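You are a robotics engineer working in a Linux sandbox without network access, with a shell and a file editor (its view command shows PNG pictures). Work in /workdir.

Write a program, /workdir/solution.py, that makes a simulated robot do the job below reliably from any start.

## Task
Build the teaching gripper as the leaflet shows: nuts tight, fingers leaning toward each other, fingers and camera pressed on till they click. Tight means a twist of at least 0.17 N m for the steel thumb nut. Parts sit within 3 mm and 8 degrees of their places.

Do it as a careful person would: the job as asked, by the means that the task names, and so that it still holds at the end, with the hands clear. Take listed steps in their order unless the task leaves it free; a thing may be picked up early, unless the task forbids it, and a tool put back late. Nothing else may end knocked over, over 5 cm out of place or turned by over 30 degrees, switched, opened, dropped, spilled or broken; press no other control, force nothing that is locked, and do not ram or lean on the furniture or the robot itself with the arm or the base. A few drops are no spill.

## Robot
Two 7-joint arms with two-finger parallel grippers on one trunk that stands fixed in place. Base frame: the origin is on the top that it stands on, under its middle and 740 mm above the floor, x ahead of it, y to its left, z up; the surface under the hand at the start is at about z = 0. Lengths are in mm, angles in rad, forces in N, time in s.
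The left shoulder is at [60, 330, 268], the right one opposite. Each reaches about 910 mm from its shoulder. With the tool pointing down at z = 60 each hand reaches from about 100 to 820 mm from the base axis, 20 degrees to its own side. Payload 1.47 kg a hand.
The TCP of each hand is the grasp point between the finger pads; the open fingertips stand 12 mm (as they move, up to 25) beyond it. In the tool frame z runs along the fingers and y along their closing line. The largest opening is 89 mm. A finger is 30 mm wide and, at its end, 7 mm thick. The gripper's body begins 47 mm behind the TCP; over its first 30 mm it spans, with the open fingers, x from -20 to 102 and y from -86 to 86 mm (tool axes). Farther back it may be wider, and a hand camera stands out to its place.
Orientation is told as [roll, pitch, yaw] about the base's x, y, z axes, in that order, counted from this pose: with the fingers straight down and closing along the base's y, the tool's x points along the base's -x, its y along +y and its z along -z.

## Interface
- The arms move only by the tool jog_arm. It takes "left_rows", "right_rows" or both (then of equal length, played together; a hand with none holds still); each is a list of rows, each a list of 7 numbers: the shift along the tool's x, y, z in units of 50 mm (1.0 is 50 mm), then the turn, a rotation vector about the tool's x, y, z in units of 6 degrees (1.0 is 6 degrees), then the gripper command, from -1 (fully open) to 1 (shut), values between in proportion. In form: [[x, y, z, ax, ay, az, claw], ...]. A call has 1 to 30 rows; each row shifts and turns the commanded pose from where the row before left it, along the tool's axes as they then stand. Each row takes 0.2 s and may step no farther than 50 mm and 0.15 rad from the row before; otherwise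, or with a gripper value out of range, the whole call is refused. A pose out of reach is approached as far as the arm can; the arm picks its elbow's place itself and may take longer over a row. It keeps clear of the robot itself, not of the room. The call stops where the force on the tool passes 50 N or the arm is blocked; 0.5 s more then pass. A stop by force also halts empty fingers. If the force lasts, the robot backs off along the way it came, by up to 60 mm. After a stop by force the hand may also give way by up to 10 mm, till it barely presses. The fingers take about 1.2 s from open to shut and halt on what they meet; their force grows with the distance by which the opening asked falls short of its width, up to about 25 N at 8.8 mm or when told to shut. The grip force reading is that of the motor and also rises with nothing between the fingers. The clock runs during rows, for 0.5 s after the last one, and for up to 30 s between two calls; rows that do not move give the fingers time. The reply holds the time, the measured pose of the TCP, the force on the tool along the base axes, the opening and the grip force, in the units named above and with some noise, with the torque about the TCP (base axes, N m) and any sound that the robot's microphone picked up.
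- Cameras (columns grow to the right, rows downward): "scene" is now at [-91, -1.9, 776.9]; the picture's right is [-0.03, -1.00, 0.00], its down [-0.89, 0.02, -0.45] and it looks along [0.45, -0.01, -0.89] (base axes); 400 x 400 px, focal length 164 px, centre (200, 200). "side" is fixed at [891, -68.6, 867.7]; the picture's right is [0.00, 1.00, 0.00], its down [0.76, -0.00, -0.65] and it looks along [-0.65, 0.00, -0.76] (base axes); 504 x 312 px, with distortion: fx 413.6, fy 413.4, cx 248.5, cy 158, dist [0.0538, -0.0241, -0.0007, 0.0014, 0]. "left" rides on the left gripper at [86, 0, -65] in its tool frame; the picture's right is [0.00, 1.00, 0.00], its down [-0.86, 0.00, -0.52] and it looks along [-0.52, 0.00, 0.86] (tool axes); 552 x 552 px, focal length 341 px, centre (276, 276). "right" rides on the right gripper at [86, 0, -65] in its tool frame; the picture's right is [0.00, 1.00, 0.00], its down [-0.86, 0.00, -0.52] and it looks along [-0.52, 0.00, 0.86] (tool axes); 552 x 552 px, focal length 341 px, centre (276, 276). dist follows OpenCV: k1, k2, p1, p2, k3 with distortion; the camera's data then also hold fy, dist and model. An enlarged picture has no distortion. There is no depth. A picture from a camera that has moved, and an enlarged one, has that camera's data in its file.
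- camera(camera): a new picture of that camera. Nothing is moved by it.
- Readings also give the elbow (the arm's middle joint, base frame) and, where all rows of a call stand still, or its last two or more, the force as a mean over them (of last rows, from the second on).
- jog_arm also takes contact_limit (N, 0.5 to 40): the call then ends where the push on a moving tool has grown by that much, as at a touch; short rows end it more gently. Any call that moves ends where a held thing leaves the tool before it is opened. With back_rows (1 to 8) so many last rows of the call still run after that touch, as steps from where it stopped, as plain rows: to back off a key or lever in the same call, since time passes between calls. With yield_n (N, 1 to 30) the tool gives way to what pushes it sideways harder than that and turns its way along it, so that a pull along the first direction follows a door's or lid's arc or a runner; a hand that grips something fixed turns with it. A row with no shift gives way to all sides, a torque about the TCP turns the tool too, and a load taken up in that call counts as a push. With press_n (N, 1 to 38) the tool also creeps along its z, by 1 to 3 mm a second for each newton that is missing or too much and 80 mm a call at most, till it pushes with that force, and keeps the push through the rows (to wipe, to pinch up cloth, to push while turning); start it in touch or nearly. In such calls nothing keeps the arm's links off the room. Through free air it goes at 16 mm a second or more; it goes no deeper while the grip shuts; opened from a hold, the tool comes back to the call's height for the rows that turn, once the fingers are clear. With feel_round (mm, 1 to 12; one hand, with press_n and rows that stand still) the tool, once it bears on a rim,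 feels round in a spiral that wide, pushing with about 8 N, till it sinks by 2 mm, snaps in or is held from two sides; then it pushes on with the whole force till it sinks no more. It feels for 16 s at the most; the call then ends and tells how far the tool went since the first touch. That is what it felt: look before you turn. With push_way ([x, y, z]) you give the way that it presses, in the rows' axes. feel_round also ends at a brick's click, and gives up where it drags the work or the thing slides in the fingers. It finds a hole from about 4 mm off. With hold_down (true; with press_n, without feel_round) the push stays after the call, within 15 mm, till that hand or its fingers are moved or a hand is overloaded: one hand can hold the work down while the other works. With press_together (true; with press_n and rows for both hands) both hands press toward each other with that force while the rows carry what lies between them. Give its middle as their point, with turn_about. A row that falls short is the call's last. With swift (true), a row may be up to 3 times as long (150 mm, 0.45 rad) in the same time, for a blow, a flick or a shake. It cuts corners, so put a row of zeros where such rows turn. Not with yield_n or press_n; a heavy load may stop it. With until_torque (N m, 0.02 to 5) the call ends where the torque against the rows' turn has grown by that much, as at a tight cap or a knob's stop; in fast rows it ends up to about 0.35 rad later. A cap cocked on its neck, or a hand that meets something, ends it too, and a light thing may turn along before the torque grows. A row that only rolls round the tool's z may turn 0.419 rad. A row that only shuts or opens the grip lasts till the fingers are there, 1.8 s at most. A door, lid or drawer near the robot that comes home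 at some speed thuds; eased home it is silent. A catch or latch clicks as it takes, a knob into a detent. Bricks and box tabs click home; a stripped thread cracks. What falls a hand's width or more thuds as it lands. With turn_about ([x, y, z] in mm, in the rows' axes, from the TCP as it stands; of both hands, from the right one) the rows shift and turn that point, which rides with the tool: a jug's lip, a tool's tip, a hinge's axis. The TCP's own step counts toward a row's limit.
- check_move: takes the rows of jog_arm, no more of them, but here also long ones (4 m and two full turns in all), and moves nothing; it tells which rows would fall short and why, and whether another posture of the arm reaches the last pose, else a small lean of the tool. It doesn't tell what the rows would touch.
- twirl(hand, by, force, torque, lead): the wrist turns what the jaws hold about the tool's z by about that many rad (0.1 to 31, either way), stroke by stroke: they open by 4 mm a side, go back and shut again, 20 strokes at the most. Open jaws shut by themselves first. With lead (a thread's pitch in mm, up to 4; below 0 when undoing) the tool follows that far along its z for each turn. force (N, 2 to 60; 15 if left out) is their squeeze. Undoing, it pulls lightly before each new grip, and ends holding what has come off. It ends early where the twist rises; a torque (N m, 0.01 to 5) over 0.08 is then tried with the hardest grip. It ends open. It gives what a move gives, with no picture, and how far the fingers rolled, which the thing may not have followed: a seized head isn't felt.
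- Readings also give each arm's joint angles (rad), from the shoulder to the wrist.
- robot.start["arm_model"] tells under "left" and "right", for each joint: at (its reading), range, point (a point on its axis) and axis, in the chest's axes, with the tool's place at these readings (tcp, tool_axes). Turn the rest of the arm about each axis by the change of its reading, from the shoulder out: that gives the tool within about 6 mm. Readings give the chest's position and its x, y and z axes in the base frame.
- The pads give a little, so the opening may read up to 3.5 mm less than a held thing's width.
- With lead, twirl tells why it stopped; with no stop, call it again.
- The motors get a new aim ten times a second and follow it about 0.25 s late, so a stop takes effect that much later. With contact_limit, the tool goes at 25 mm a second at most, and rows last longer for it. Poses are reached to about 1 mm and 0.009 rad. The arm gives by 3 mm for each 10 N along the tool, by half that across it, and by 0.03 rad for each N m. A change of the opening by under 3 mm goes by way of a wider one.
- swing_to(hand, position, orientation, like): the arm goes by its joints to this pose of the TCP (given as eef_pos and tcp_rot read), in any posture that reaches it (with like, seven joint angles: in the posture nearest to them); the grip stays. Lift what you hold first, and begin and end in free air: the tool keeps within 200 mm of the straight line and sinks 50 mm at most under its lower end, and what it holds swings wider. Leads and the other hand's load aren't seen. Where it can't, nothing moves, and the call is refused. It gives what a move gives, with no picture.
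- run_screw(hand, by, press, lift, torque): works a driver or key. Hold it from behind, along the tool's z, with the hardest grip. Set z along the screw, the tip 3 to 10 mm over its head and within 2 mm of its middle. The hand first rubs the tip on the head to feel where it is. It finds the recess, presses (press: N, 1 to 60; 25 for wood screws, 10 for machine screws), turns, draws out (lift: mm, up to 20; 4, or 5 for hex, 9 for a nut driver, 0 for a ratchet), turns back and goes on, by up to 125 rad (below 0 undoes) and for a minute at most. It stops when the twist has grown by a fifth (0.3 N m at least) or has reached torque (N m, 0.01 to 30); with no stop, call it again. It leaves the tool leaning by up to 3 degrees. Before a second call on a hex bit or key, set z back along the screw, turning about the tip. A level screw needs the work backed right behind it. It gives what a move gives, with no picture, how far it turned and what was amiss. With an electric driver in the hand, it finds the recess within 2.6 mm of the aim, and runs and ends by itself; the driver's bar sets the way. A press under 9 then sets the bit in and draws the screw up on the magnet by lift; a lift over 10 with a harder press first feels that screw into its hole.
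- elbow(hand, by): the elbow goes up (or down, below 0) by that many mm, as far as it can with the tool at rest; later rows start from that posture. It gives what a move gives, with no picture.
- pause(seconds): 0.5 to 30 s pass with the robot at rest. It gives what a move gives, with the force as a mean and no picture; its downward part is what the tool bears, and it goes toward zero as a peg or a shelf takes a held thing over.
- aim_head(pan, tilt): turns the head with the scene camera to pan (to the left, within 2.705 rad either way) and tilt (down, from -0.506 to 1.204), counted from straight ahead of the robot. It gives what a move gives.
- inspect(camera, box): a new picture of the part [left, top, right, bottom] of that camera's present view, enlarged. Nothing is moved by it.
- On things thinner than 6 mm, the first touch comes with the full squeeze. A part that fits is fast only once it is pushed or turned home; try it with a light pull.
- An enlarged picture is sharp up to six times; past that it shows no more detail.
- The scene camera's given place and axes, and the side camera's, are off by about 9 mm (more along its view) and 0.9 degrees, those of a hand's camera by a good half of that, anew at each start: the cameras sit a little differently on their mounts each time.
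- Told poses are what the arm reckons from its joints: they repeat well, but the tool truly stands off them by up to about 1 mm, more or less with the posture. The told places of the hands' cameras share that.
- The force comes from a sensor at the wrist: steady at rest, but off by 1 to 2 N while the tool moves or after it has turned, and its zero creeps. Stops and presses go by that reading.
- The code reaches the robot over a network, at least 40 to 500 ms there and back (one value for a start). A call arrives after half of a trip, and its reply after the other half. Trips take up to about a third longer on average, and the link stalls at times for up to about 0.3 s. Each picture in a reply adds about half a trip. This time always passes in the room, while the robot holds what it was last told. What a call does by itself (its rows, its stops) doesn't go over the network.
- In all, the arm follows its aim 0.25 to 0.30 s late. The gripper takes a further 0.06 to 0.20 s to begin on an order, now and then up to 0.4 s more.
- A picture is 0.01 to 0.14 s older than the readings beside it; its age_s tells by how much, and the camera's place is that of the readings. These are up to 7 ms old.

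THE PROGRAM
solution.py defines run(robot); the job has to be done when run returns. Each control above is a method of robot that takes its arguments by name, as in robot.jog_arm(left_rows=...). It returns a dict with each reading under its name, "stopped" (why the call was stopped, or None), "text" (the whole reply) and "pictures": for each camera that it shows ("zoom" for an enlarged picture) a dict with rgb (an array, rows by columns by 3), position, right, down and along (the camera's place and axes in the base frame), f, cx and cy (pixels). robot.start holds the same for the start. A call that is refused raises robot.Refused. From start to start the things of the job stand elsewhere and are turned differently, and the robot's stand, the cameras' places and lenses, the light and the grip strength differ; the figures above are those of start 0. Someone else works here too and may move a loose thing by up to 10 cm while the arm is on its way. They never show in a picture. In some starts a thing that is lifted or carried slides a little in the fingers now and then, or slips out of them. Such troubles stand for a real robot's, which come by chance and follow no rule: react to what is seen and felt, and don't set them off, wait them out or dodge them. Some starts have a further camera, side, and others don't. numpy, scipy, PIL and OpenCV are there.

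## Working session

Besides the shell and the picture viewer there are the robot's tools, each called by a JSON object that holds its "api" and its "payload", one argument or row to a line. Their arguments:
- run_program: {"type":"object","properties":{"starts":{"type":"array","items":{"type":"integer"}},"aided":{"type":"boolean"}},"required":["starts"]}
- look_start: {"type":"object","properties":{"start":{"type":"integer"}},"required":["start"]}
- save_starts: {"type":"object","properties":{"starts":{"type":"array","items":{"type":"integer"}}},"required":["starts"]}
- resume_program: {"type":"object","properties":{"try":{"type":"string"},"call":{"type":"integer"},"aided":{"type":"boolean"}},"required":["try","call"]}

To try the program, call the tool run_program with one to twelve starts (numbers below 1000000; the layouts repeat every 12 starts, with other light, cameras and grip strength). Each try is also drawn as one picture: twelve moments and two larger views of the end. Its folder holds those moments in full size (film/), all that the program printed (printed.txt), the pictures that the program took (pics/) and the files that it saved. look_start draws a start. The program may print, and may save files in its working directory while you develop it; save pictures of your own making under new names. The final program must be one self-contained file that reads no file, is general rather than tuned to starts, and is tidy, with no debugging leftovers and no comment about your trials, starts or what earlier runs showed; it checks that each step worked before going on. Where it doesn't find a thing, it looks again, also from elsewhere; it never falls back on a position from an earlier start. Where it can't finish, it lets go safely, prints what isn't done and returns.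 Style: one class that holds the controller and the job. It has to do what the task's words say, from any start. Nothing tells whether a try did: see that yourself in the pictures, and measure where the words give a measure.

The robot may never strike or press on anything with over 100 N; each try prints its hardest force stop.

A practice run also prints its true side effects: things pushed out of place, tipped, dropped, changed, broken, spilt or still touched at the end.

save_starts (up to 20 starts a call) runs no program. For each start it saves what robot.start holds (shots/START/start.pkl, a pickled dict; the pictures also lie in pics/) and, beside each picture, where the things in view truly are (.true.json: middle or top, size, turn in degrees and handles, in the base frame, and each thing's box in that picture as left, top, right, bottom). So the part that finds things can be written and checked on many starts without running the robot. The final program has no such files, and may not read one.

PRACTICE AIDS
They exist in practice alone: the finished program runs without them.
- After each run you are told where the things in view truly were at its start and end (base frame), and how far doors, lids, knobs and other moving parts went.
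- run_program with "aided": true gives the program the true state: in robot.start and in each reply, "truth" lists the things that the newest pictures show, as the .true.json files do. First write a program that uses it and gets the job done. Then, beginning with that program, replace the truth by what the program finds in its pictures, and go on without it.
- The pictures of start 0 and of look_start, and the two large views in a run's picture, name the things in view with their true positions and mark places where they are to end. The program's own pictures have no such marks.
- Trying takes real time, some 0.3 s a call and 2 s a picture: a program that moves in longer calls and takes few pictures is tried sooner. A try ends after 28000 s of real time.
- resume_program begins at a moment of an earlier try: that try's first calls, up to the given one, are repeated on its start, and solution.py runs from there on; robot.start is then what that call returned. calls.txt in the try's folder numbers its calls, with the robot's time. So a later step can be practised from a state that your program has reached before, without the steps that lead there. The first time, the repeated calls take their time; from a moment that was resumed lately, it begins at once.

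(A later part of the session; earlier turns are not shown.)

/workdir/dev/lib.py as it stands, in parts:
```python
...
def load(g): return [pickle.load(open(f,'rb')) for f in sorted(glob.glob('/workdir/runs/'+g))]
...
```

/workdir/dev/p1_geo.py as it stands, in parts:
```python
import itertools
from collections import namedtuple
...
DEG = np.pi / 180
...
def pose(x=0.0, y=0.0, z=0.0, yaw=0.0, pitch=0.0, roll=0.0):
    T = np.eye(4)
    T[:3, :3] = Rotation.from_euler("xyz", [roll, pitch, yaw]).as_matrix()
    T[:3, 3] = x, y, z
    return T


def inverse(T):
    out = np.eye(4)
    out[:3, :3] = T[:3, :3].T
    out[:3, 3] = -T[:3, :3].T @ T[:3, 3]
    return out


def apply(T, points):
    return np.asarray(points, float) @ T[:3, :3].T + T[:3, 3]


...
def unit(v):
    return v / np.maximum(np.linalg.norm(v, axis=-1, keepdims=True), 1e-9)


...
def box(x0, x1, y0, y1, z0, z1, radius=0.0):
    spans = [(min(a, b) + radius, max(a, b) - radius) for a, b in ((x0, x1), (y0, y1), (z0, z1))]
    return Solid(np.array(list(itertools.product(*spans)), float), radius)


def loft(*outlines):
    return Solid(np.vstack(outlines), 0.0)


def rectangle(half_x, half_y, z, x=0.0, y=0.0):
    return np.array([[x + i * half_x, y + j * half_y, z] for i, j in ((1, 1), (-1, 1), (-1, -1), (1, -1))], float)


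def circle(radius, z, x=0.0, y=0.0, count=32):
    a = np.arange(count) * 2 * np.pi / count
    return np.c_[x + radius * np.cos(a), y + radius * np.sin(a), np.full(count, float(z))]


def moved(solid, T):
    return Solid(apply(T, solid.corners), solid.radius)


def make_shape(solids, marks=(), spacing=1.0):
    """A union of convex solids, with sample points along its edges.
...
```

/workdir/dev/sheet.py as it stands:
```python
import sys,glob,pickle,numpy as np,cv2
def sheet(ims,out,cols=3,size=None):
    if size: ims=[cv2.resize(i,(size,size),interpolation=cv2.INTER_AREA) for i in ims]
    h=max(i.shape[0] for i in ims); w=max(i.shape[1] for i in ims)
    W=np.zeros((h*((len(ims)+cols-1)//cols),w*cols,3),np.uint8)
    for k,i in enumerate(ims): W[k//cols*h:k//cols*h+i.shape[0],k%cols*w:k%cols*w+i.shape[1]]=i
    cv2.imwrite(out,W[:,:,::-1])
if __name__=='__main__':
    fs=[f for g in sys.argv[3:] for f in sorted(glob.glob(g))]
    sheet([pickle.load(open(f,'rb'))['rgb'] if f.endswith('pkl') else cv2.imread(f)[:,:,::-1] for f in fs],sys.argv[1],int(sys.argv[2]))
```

View /workdir/pics/a.png

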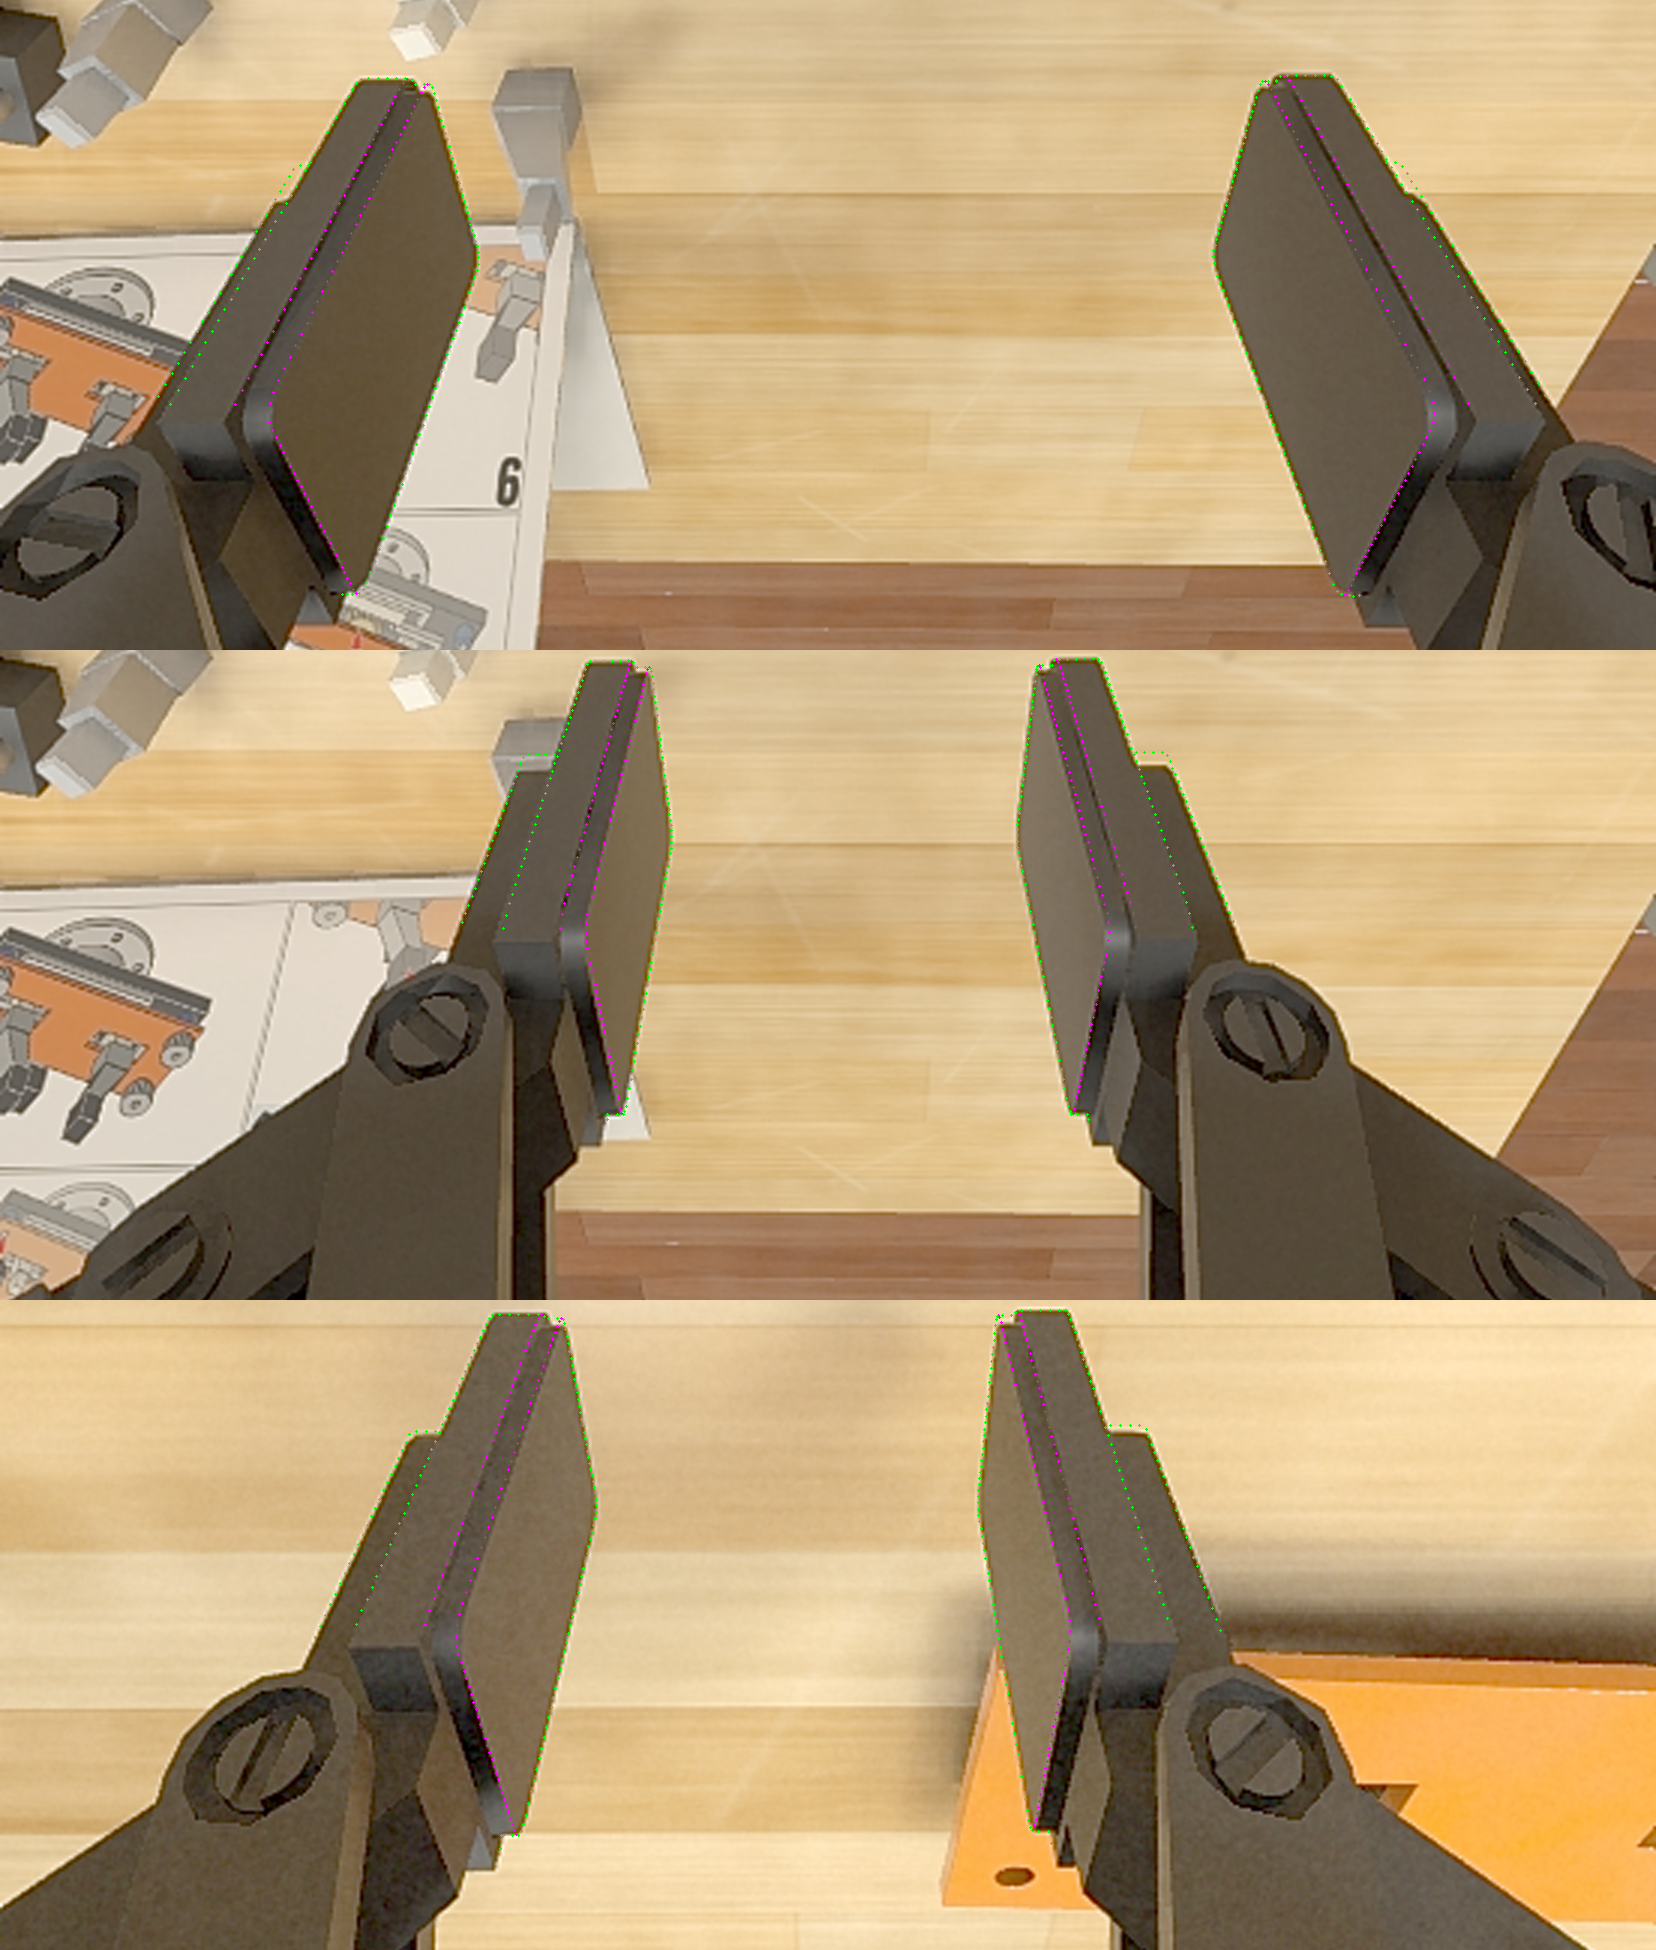

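```bash
cd /workdir && cat > dev/p2_shapes.py <<'EOF'
# The parts' frames are those of the built gripper: z up from the part's foot, y along the plate,
# x toward the camera's tab.

TOOTH_ANGLE = 2 * np.pi / 14
PITCH_RADIUS = 17.5
STUDS = [(27, -93), (-27, -93), (27, 93), (-27, 93)]
PLATE_HEIGHT = 45.0


def tenon(half_x, half_y, z0, z1, x=0.0, y=0.0):
    return loft(rectangle(half_x, half_y, z0, x, y), rectangle(half_x, half_y, z1 - 1.5, x, y),
                rectangle(half_x - 1, half_y - 1, z1, x, y))


def tooth(root, crest, root_width, crest_width, height):
    levels = ((0, 0.45), (1.5, 1), (height - 1.5, 1), (height, 0.45))
    return loft([[x, side * width * share, z] for z, share in levels for side in (1, -1)
                 for x, width in ((root, root_width), (crest, crest_width))])


def drum(radius, z0, z1, count=48):
    return loft(circle(radius, z0, count=count), circle(radius, z1, count=count))


def base_shape():
    rails = [box(-39.3, -34.7, -78.9, 51.8, 0, 7, 0.5), box(-34.7, -21.3, 45.8, 51.8, 0, 7, 0.5),
             box(-14.35, -8.7, 24.4, 73.8, 0, 7, 0.5), box(-14.35, 34.7, 73.8, 78.9, 0, 7, 0.5)]
    studs = [loft(circle(3, 0, x, y, 20), circle(3, 28.7, x, y, 20), circle(2, 30.3, x, y, 20)) for x, y in STUDS]
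    axle = loft(circle(4, 0, count=20), circle(4, 11, count=20), circle(3, 12.5, count=20))
    return make_shape([box(-40, 40, -106, 106, -14.8, 0, 1.5), box(37, 85, -16, 16, -11.8, 0, 0.8),
                       tenon(4, 6, 0, 8, x=72.1), axle, drum(30, -39, -14.8), drum(56, -PLATE_HEIGHT, -39, 96)]
                      + rails + [moved(rail, pose(yaw=np.pi)) for rail in rails] + studs, spacing=1.5)


def pinion_shape():
    teeth = [moved(tooth(14, 19.9, 2.4, 0.83, 12), pose(yaw=i * TOOTH_ANGLE)) for i in range(14)]
    return make_shape([drum(14.4, 0, 12, 56)] + teeth, [(circle(4.6, 12), 1), (circle(4.6, 0), -1)])


def rack_shape():
    teeth = [moved(tooth(-20.7, -15.1, 2.8, 0.75, 11.7), pose(y=50 + (i - 4.5) * TOOTH_ANGLE * PITCH_RADIUS))
             for i in range(9)]
    return make_shape([box(-34, -20.7, -8, 80, 0, 11.7, 0.4), box(-20.7, 8, -8, 8, 0, 11.7, 0.4),
                       box(-8, 8, -8, 8, 11, 25, 0.4), tenon(6, 6, 25, 40)] + teeth)


def cover_shape():
    holes = [(circle(4, z, x, y), side) for x, y in STUDS for z, side in ((5, 1), (0, -1))]
    slots = [(rectangle(10, 25, z, 0, y), side) for y in (50, -50) for z, side in ((5, 1), (0, -1))]
    return make_shape([box(-40, 40, -106, 106, 0, 5)], holes + slots, spacing=1.5)


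SHAPES = {
    "base": base_shape(),
    "pinion": pinion_shape(),
    "rack": rack_shape(),
    "spacer": make_shape([drum(8, 0, 13)], [(circle(3.6, 13), 1), (circle(3.6, 0), -1)]),
    "cover": cover_shape(),
    "nut": make_shape([drum(8, 0, 4.3), loft(circle(12.3, 4.3, count=48), circle(12.3, 15.3, count=48),
                                             circle(11.7, 16, count=48))],
                      [(circle(3.6, 16), 1), (circle(3.6, 0), -1)]),
    "finger": make_shape([box(-11, 11, -12, 12, 0, 19.8, 0.6), tenon(7, 4, 50, 68, y=13),
                          loft(rectangle(10, 11, 19.8), rectangle(10, 7, 50, y=13))]),
    "tip": make_shape([box(-11.5, 11.5, -8.5, 8.5, 0, 24, 0.8)], [(rectangle(7.3, 4.3, 0), -1)]),
    "camera": make_shape([box(-12, 12, -21, 21, 0, 22, 0.8), drum(7.6, 22, 30.1, 32)],
                         [(circle(6, 30.1), 1), (rectangle(4.3, 6.3, 0), -1)]),
    "stand": make_shape([box(-40, 40, -90, 90, -16, 0)], spacing=4),
    "leaflet": make_shape([moved(box(0, 2, -210, 210, 0, 297), pose(pitch=27 * DEG))], spacing=4),
}


def fingertip(opening):
    """How far the fingertips stand beyond the TCP; the jaws swing on links of 55 mm."""
    return np.sqrt(55 ** 2 - (opening / 2 - 9) ** 2) - 29.6


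def rounded_plate(half_x, y0, y1, z0, z1, radius):
    middle, half_z = (z0 + z1) / 2, (z1 - z0) / 2
    return loft([[i * (half_x - radius + radius * np.cos(a)), y, middle + k * (half_z - radius + radius * np.sin(a))]
                 for i in (1, -1) for k in (1, -1) for a in np.linspace(0, np.pi / 2, 5) for y in (y0, y1)])


def both_jaws(solids, opening):
    return [moved(solid, pose(yaw=side) @ pose(0, opening / 2, fingertip(opening)))
            for solid in solids for side in (0, np.pi)]


@functools.lru_cache(maxsize=None)
def jaws_shape(opening):
    """The robot's jaws as its camera sees them, in the tool frame."""
    return make_shape(both_jaws([rounded_plate(15, 0.27, 2.12, -38.9, -1.5, 2), box(-8.5, 8.5, 6, 13.7, -45, -14.5),
                                 rounded_plate(16, 2.12, 7.07, -41.5, -1.35, 3)], opening))


@functools.lru_cache(maxsize=None)
def links_shape(opening):
    """The rest of the robot's hand: the jaws' links, the body, the camera and the wrist."""
    y, z = opening / 2, fingertip(opening)
    inner = [(y + 3, z - 40), (y + 17, z - 40), (y + 19, z - 47), (28, -78), (12, -78)]
    outer = [(y + 13, z - 38), (y + 34, z - 57), (y + 42, z - 74), (62, -98), (28, -98)]
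    links = [loft([[i * half, side * a, b] for i in (1, -1) for a, b in outline])
             for outline, half in ((inner, 16.5), (outer, 12)) for side in (1, -1)]
    body = loft(rectangle(21, 52, -47), rectangle(24, 58, -77), rectangle(40, 58, -110), rectangle(40, 42, -150))
    return make_shape(links + [body, drum(46, -290, -150, 12)], spacing=3)


HAND_CAMERA = make_shape([loft(rectangle(24, 26, -44, x=86), rectangle(30, 26, -90, x=92),
                               rectangle(20, 20, -160, x=45))], spacing=4)


EOF
sed -i 's/^import itertools/import functools\nimport itertools/' dev/p1_geo.py
cat > dev/p4_arm.py <<'EOF'
# ---------------------------------------------------------------- the arms' kinematics

Arm = namedtuple("Arm", "axes points tool limits")


def joint_motions(axes, points, angles):
    """For rows of joint angles, the rigid motion of each link: an array of rows x joints x 4 x 4."""
    angles = np.atleast_2d(angles)
    motion, out = np.tile(np.eye(4), (len(angles), 1, 1)), []
    for axis, point, angle in zip(axes, points, angles.T):
        turn = np.tile(np.eye(4), (len(angles), 1, 1))
        turn[:, :3, :3] = Rotation.from_rotvec(angle[:, None] * axis).as_matrix()
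        turn[:, :3, 3] = point - turn[:, :3, :3] @ point
        motion = motion @ turn
        out.append(motion)
    return np.stack(out, 1)


def make_arm(model, chest):
    """The arm with all joints at zero, in the base frame."""
    axes, points = unit(np.array(model["axis"])) @ chest[:3, :3].T, apply(chest, model["point"])
    tool = pose(*model["tcp"])
    tool[:3, :3] = Rotation.from_matrix(np.array(model["tool_axes"]).T).as_matrix()
    back = joint_motions(axes, points, -np.array(model["at"]))[0]
    return Arm(np.einsum("nij,nj->ni", back[:, :3, :3], axes), np.array([apply(*both) for both in zip(back, points)]),
               back[6] @ chest @ tool, np.array(model["range"]))


def angle_about(axis, a, b):
    return np.arctan2((np.cross(a, b) * axis).sum(-1), (a * b).sum(-1))


def postures(arm, tool, margin=0.1):
    """All joint angles, in steps of the last joint, that put the tool at this pose."""
    def frames(first, second):
        third = unit(np.cross(first, second))
        return np.stack([first, np.cross(third, first), third], -1)

    shoulder, wrist = arm.points[0], np.r_[arm.points[4], 1]
    q = np.zeros((2 * 119, 7))
    q[:, 6] = np.tile(np.linspace(*(arm.limits[6] + [margin, -margin]), 119), 2)
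    last = tool @ inverse(arm.tool) @ joint_motions(arm.axes[6:], arm.points[6:], -q[:, 6:])[:, 0]
    span, hinge = (last @ wrist)[:, :3] - shoulder, last[:, :3, :3] @ arm.axes[5]
    bends = np.linspace(3.3, 0.42, 200)
    spans = (joint_motions(arm.axes[3:4], arm.points[3:4], bends[:, None])[:, 0] @ wrist)[:, :3] - shoulder
    q[:, 3] = np.interp(np.linalg.norm(span, axis=1), np.linalg.norm(spans, axis=1), bends)
    bent = joint_motions(arm.axes[3:4], arm.points[3:4], q[:, 3:4])[:, 0]
    span0, forearm0, span = unit((bent @ wrist)[:, :3] - shoulder), bent[:, :3, :3] @ arm.axes[4], unit(span)
    aside = unit(np.cross(hinge, span))
    ahead = np.cross(aside, hinge)
    cosine = (forearm0 * span0).sum(1) / (ahead * span).sum(1)
    sine = np.sqrt(np.maximum(1 - cosine ** 2, 0)) * np.repeat([1, -1], 119)
    forearm = ahead * cosine[:, None] + aside * sine[:, None]
    upper = frames(span, forearm) @ frames(span0, forearm0).transpose(0, 2, 1)
    valid = (np.abs(cosine) < 1) & (q[:, 3] > 0.55)
    out = []
    for side in (1, -1):
        second = side * unit(np.cross(arm.axes[0], upper @ arm.axes[2]))
        q[:, 0] = angle_about(arm.axes[0], arm.axes[1], second)
        q[:, 1] = angle_about(second, arm.axes[2], upper @ arm.axes[2])
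        q[:, 2] = angle_about(upper @ arm.axes[2], second, upper @ arm.axes[1])
        q[:, 4] = angle_about(forearm, upper @ arm.axes[5], hinge)
        q[:, 5] = angle_about(hinge, forearm * np.sign(arm.axes[4] @ arm.axes[6]), last[:, :3, :3] @ arm.axes[6])
        within = ((q >= arm.limits[:, 0] + margin - 1e-9) & (q <= arm.limits[:, 1] - margin + 1e-9)).all(1)
        out.append(q[valid & within])
    return np.vstack(out)


EOF
cat > /tmp/a.py <<'EOF'
import time; t=time.time()
exec(open('/workdir/dev/lib.py').read())
print(time.time()-t)
d=pickle.load(open('/workdir/shots/10/start.pkl','rb'))
DOWN=pose(pitch=np.pi)
for h,s in (('left',1),('right',-1)):
    arm=make_arm(d['arm_model'][h],pose(*d['chest position']))
    print(arm.axes,arm.points,arm.tool)
    for p in [(330,0,100),(194,374*s,29)]:
        T=pose(*p,yaw=s*1.5)@DOWN; t=time.time()
        Q=postures(arm,T); print(len(Q),time.time()-t)
        F=joint_motions(arm.axes,arm.points,Q)[:,6]@arm.tool
        print(np.abs(F-T).max(0)[:3].ravel())
        if s==1: print(Q[np.argsort(np.abs(Q[:,[0,2,4]]).sum(1))[:40:5]])
EOF
python3 /tmp/a.py
```

```text
0.7901334762573242
[[ 0.  0. -1.]
 [ 0.  1.  0.]
 [ 0. -0. -1.]
 [ 0.  1. -0.]
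 [ 0. -0. -1.]
 [-0.  1. -0.]
 [ 0. -0. -1.]] [[  59.8    330.1    268.   ]
 [  59.8    330.1    268.   ]
 [  59.823  330.125  561.067]
 [ 112.305  330.058  561.019]
 [  34.779  330.144  903.495]
 [  34.779  330.144  903.495]
 [ -41.22   330.082 1000.465]] [[  -1.       0.      -0.     -41.166]
 [  -0.      -1.       0.     330.039]
 [  -0.       0.       1.    1150.265]
 [   0.       0.       0.       1.   ]]
126 0.0013968944549560547
[0.    0.    0.    0.083 0.    0.    0.    0.06  0.    0.    0.    0.056]
[[ 0.801  0.059  0.084  2.378 -0.008  0.705 -0.751]
 [-0.424  0.239  1.313  2.367 -0.344  0.743 -0.501]
 [-0.53   0.45   1.441  2.343 -0.619  0.838 -0.3  ]
 [-0.561  0.746  1.532  2.308 -0.911  1.032 -0.1  ]
 [-0.96  -0.228  1.84   2.368  0.329  0.74  -1.001]
 [-0.822 -0.566  1.661  2.329  0.745  0.907 -1.302]
 [-0.547  1.105  1.633  2.275 -1.169  1.319  0.05 ]
 [-0.822 -1.069  1.519  2.278  1.147  1.289 -1.552]]
100 0.0012500286102294922
[0.    0.    0.    0.094 0.    0.    0.    0.077 0.    0.    0.    0.044]
[[ 0.382 -0.149 -0.589  2.886  2.922 -0.388  1.502]
 [ 0.706 -0.208 -0.83   2.905  2.747 -0.407  1.753]
 [ 0.911 -0.288 -0.957  2.933  2.567 -0.442  2.003]
 [ 1.035 -0.372 -1.026  2.962  2.418 -0.489  2.203]
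 [ 1.173 -0.519 -1.108  3.006  2.22  -0.591  2.454]
 [ 1.313 -0.778 -1.227  3.058  1.991 -0.81   2.704]
 [-1.303 -0.198  0.807  2.901 -2.771 -0.403  0.651]
 [-1.519 -0.276  0.945  2.928 -2.592 -0.436  0.401]]
[[ 0.  0.  1.]
 [ 0.  1.  0.]
 [ 0.  0.  1.]
 [ 0.  1. -0.]
 [-0.  0.  1.]
 [ 0.  1.  0.]
 [-0. -0.  1.]] [[  59.8   -329.9    268.   ]
 [  59.8   -329.9    268.   ]
 [  59.868 -329.944  561.054]
 [ 112.354 -329.908  561.068]
 [  34.905 -329.845  903.602]
 [  34.905 -329.845  903.602]
 [ -41.14  -329.865 1000.565]] [[  -1.      -0.      -0.     -41.174]
 [   0.      -1.      -0.    -329.878]
 [  -0.      -0.       1.    1150.365]
 [   0.       0.       0.       1.   ]]
125 0.0013613700866699219
[0.    0.    0.    0.153 0.    0.    0.    0.12  0.    0.    0.    0.117]
100 0.0013599395751953125
[0.    0.    0.    0.16  0.    0.    0.    0.169 0.    0.    0.    0.081]
```

```bash
cd /workdir; ls; ls dev runs shots; cat dev/p1_geo.py dev/p2_shapes.py
```

```text
dev
pics
runs
shots
solution.py
start0
dev:
fit_base.py
fit_jaw.py
fit_parts.py
he0_left.npy
he0_right.npy
lib.py
mini.py
p1_geo.py
p2_shapes.py
p3_vis.py
p4_arm.py
pfit.py
sheet.py

runs:
002_start0
003_start0
004_start0
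005_start0
006_start0

shots:
0
1
10
11
2
3
4
5
6
7
8
9
import functools
import itertools
from collections import namedtuple

import cv2
import numpy as np
from scipy.optimize import least_squares
from scipy.spatial import ConvexHull
from scipy.spatial.transform import Rotation

DEG = np.pi / 180


# ---------------------------------------------------------------- poses (4 x 4 matrices, mm)

def pose(x=0.0, y=0.0, z=0.0, yaw=0.0, pitch=0.0, roll=0.0):
    T = np.eye(4)
    T[:3, :3] = Rotation.from_euler("xyz", [roll, pitch, yaw]).as_matrix()
    T[:3, 3] = x, y, z
    return T


def inverse(T):
    out = np.eye(4)
    out[:3, :3] = T[:3, :3].T
    out[:3, 3] = -T[:3, :3].T @ T[:3, 3]
    return out


def apply(T, points):
    return np.asarray(points, float) @ T[:3, :3].T + T[:3, 3]


def nudged(T, step):
    """T shifted by step[:3] and turned about its own origin by the rotation vector step[3:]."""
    out = T.copy()
    out[:3, :3] = Rotation.from_rotvec(step[3:]).as_matrix() @ T[:3, :3]
    out[:3, 3] += step[:3]
    return out


def difference(A, B):
    """The step that nudges B onto A."""
    return np.r_[A[:3, 3] - B[:3, 3], Rotation.from_matrix(A[:3, :3] @ B[:3, :3].T).as_rotvec()]


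def raised(T, by):
    return pose(z=by) @ T


def yaw_of(T):
    return np.arctan2(T[1, 0], T[0, 0])


def tilt_of(T):
    return np.arccos(np.clip(T[2, 2], -1, 1))


def wrapped(angle, period=2 * np.pi):
    return (angle + period / 2) % period - period / 2


def unit(v):
    return v / np.maximum(np.linalg.norm(v, axis=-1, keepdims=True), 1e-9)


# ---------------------------------------------------------------- shapes

Solid = namedtuple("Solid", "corners radius")
Shape = namedtuple("Shape", "planes corners points tangents faces radii sharp")


def box(x0, x1, y0, y1, z0, z1, radius=0.0):
    spans = [(min(a, b) + radius, max(a, b) - radius) for a, b in ((x0, x1), (y0, y1), (z0, z1))]
    return Solid(np.array(list(itertools.product(*spans)), float), radius)


def loft(*outlines):
    return Solid(np.vstack(outlines), 0.0)


def rectangle(half_x, half_y, z, x=0.0, y=0.0):
    return np.array([[x + i * half_x, y + j * half_y, z] for i, j in ((1, 1), (-1, 1), (-1, -1), (1, -1))], float)


def circle(radius, z, x=0.0, y=0.0, count=32):
    a = np.arange(count) * 2 * np.pi / count
    return np.c_[x + radius * np.cos(a), y + radius * np.sin(a), np.full(count, float(z))]


def moved(solid, T):
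    return Solid(apply(T, solid.corners), solid.radius)


def make_shape(solids, marks=(), spacing=1.0):
    """A union of convex solids, with sample points along its edges.

    A mark is a closed outline on a face, such as a hole's rim, with that face's z direction.
    """
    planes, edges = [], []
    for number, solid in enumerate(solids):
        hull = ConvexHull(solid.corners)
        planes.append(np.unique(hull.equations.round(5) + 0.0, axis=0) - [0, 0, 0, solid.radius])
        normals = hull.equations[:, :3]
        for face, k in itertools.product(range(len(normals)), range(3)):
            other = hull.neighbors[face, k]
            if face < other and normals[face] @ normals[other] < 0.9999:
                a, b = solid.corners[np.delete(hull.simplices[face], k)]
                edges.append((a, b, normals[face], normals[other], solid.radius, number))
    rows = []
    for outline, side in marks:
        normal = np.array([0.0, 0.0, side])
        edges += [(a, b, normal, normal, 0.0, -1) for a, b in zip(outline, np.roll(outline, 1, axis=0))]
    for a, b, first, second, radius, number in edges:
        count = max(1, round(np.linalg.norm(b - a) / spacing))
        sharp = number < 0 or first @ second < np.cos(25 * DEG)
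        rest = np.r_[unit(b - a), first, second, radius, sharp, number]
        rows += [np.r_[a + (b - a) * (i + 0.5) / count, rest] for i in range(count)]
    rows = np.array(rows)
    skin = rows[:, :3] + rows[:, 12:13] * unit(rows[:, 6:9] + rows[:, 9:12])
    free = np.ones(len(rows), bool)
    for number, sides in enumerate(planes):
        inside = (skin @ sides[:, :3].T + sides[:, 3]).max(1) < 0.05 + 0.4 * rows[:, 12]
        free &= ~inside | (rows[:, 14] == number) | (rows[:, 14] < 0)
    rows = rows[free]
    corners = np.vstack([solid.corners for solid in solids])
    return Shape(planes, corners[ConvexHull(corners).vertices], rows[:, :3], rows[:, 3:6],
                 rows[:, 6:12].reshape(-1, 2, 3), rows[:, 12], rows[:, 13] > 0)


# The parts' frames are those of the built gripper: z up from the part's foot, y along the plate,
# x toward the camera's tab.

TOOTH_ANGLE = 2 * np.pi / 14
PITCH_RADIUS = 17.5
STUDS = [(27, -93), (-27, -93), (27, 93), (-27, 93)]
PLATE_HEIGHT = 45.0


def tenon(half_x, half_y, z0, z1, x=0.0, y=0.0):
    return loft(rectangle(half_x, half_y, z0, x, y), rectangle(half_x, half_y, z1 - 1.5, x, y),
                rectangle(half_x - 1, half_y - 1, z1, x, y))


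def tooth(root, crest, root_width, crest_width, height):
    levels = ((0, 0.45), (1.5, 1), (height - 1.5, 1), (height, 0.45))
    return loft([[x, side * width * share, z] for z, share in levels for side in (1, -1)
                 for x, width in ((root, root_width), (crest, crest_width))])


def drum(radius, z0, z1, count=48):
    return loft(circle(radius, z0, count=count), circle(radius, z1, count=count))


def base_shape():
    rails = [box(-39.3, -34.7, -78.9, 51.8, 0, 7, 0.5), box(-34.7, -21.3, 45.8, 51.8, 0, 7, 0.5),
             box(-14.35, -8.7, 24.4, 73.8, 0, 7, 0.5), box(-14.35, 34.7, 73.8, 78.9, 0, 7, 0.5)]
    studs = [loft(circle(3, 0, x, y, 20), circle(3, 28.7, x, y, 20), circle(2, 30.3, x, y, 20)) for x, y in STUDS]
    axle = loft(circle(4, 0, count=20), circle(4, 11, count=20), circle(3, 12.5, count=20))
    return make_shape([box(-40, 40, -106, 106, -14.8, 0, 1.5), box(37, 85, -16, 16, -11.8, 0, 0.8),
                       tenon(4, 6, 0, 8, x=72.1), axle, drum(30, -39, -14.8), drum(56, -PLATE_HEIGHT, -39, 96)]
                      + rails + [moved(rail, pose(yaw=np.pi)) for rail in rails] + studs, spacing=1.5)


def pinion_shape():
    teeth = [moved(tooth(14, 19.9, 2.4, 0.83, 12), pose(yaw=i * TOOTH_ANGLE)) for i in range(14)]
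    return make_shape([drum(14.4, 0, 12, 56)] + teeth, [(circle(4.6, 12), 1), (circle(4.6, 0), -1)])


def rack_shape():
    teeth = [moved(tooth(-20.7, -15.1, 2.8, 0.75, 11.7), pose(y=50 + (i - 4.5) * TOOTH_ANGLE * PITCH_RADIUS))
             for i in range(9)]
    return make_shape([box(-34, -20.7, -8, 80, 0, 11.7, 0.4), box(-20.7, 8, -8, 8, 0, 11.7, 0.4),
                       box(-8, 8, -8, 8, 11, 25, 0.4), tenon(6, 6, 25, 40)] + teeth)


def cover_shape():
    holes = [(circle(4, z, x, y), side) for x, y in STUDS for z, side in ((5, 1), (0, -1))]
    slots = [(rectangle(10, 25, z, 0, y), side) for y in (50, -50) for z, side in ((5, 1), (0, -1))]
    return make_shape([box(-40, 40, -106, 106, 0, 5)], holes + slots, spacing=1.5)


SHAPES = {
    "base": base_shape(),
    "pinion": pinion_shape(),
    "rack": rack_shape(),
    "spacer": make_shape([drum(8, 0, 13)], [(circle(3.6, 13), 1), (circle(3.6, 0), -1)]),
    "cover": cover_shape(),
    "nut": make_shape([drum(8, 0, 4.3), loft(circle(12.3, 4.3, count=48), circle(12.3, 15.3, count=48),
                                             circle(11.7, 16, count=48))],
                      [(circle(3.6, 16), 1), (circle(3.6, 0), -1)]),
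    "finger": make_shape([box(-11, 11, -12, 12, 0, 19.8, 0.6), tenon(7, 4, 50, 68, y=13),
                          loft(rectangle(10, 11, 19.8), rectangle(10, 7, 50, y=13))]),
    "tip": make_shape([box(-11.5, 11.5, -8.5, 8.5, 0, 24, 0.8)], [(rectangle(7.3, 4.3, 0), -1)]),
    "camera": make_shape([box(-12, 12, -21, 21, 0, 22, 0.8), drum(7.6, 22, 30.1, 32)],
                         [(circle(6, 30.1), 1), (rectangle(4.3, 6.3, 0), -1)]),
    "stand": make_shape([box(-40, 40, -90, 90, -16, 0)], spacing=4),
    "leaflet": make_shape([moved(box(0, 2, -210, 210, 0, 297), pose(pitch=27 * DEG))], spacing=4),
}


def fingertip(opening):
    """How far the fingertips stand beyond the TCP; the jaws swing on links of 55 mm."""
    return np.sqrt(55 ** 2 - (opening / 2 - 9) ** 2) - 29.6


def rounded_plate(half_x, y0, y1, z0, z1, radius):
    middle, half_z = (z0 + z1) / 2, (z1 - z0) / 2
    return loft([[i * (half_x - radius + radius * np.cos(a)), y, middle + k * (half_z - radius + radius * np.sin(a))]
                 for i in (1, -1) for k in (1, -1) for a in np.linspace(0, np.pi / 2, 5) for y in (y0, y1)])


def both_jaws(solids, opening):
    return [moved(solid, pose(yaw=side) @ pose(0, opening / 2, fingertip(opening)))
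            for solid in solids for side in (0, np.pi)]


@functools.lru_cache(maxsize=None)
def jaws_shape(opening):
    """The robot's jaws as its camera sees them, in the tool frame."""
    return make_shape(both_jaws([rounded_plate(15, 0.27, 2.12, -38.9, -1.5, 2), box(-8.5, 8.5, 6, 13.7, -45, -14.5),
                                 rounded_plate(16, 2.12, 7.07, -41.5, -1.35, 3)], opening))


@functools.lru_cache(maxsize=None)
def links_shape(opening):
    """The rest of the robot's hand: the jaws' links, the body, the camera and the wrist."""
    y, z = opening / 2, fingertip(opening)
    inner = [(y + 3, z - 40), (y + 17, z - 40), (y + 19, z - 47), (28, -78), (12, -78)]
    outer = [(y + 13, z - 38), (y + 34, z - 57), (y + 42, z - 74), (62, -98), (28, -98)]
    links = [loft([[i * half, side * a, b] for i in (1, -1) for a, b in outline])
             for outline, half in ((inner, 16.5), (outer, 12)) for side in (1, -1)]
    body = loft(rectangle(21, 52, -47), rectangle(24, 58, -77), rectangle(40, 58, -110), rectangle(40, 42, -150))
    return make_shape(links + [body, drum(46, -290, -150, 12)], spacing=3)


HAND_CAMERA = make_shape([loft(rectangle(24, 26, -44, x=86), rectangle(30, 26, -90, x=92),
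                               rectangle(20, 20, -160, x=45))], spacing=4)
```

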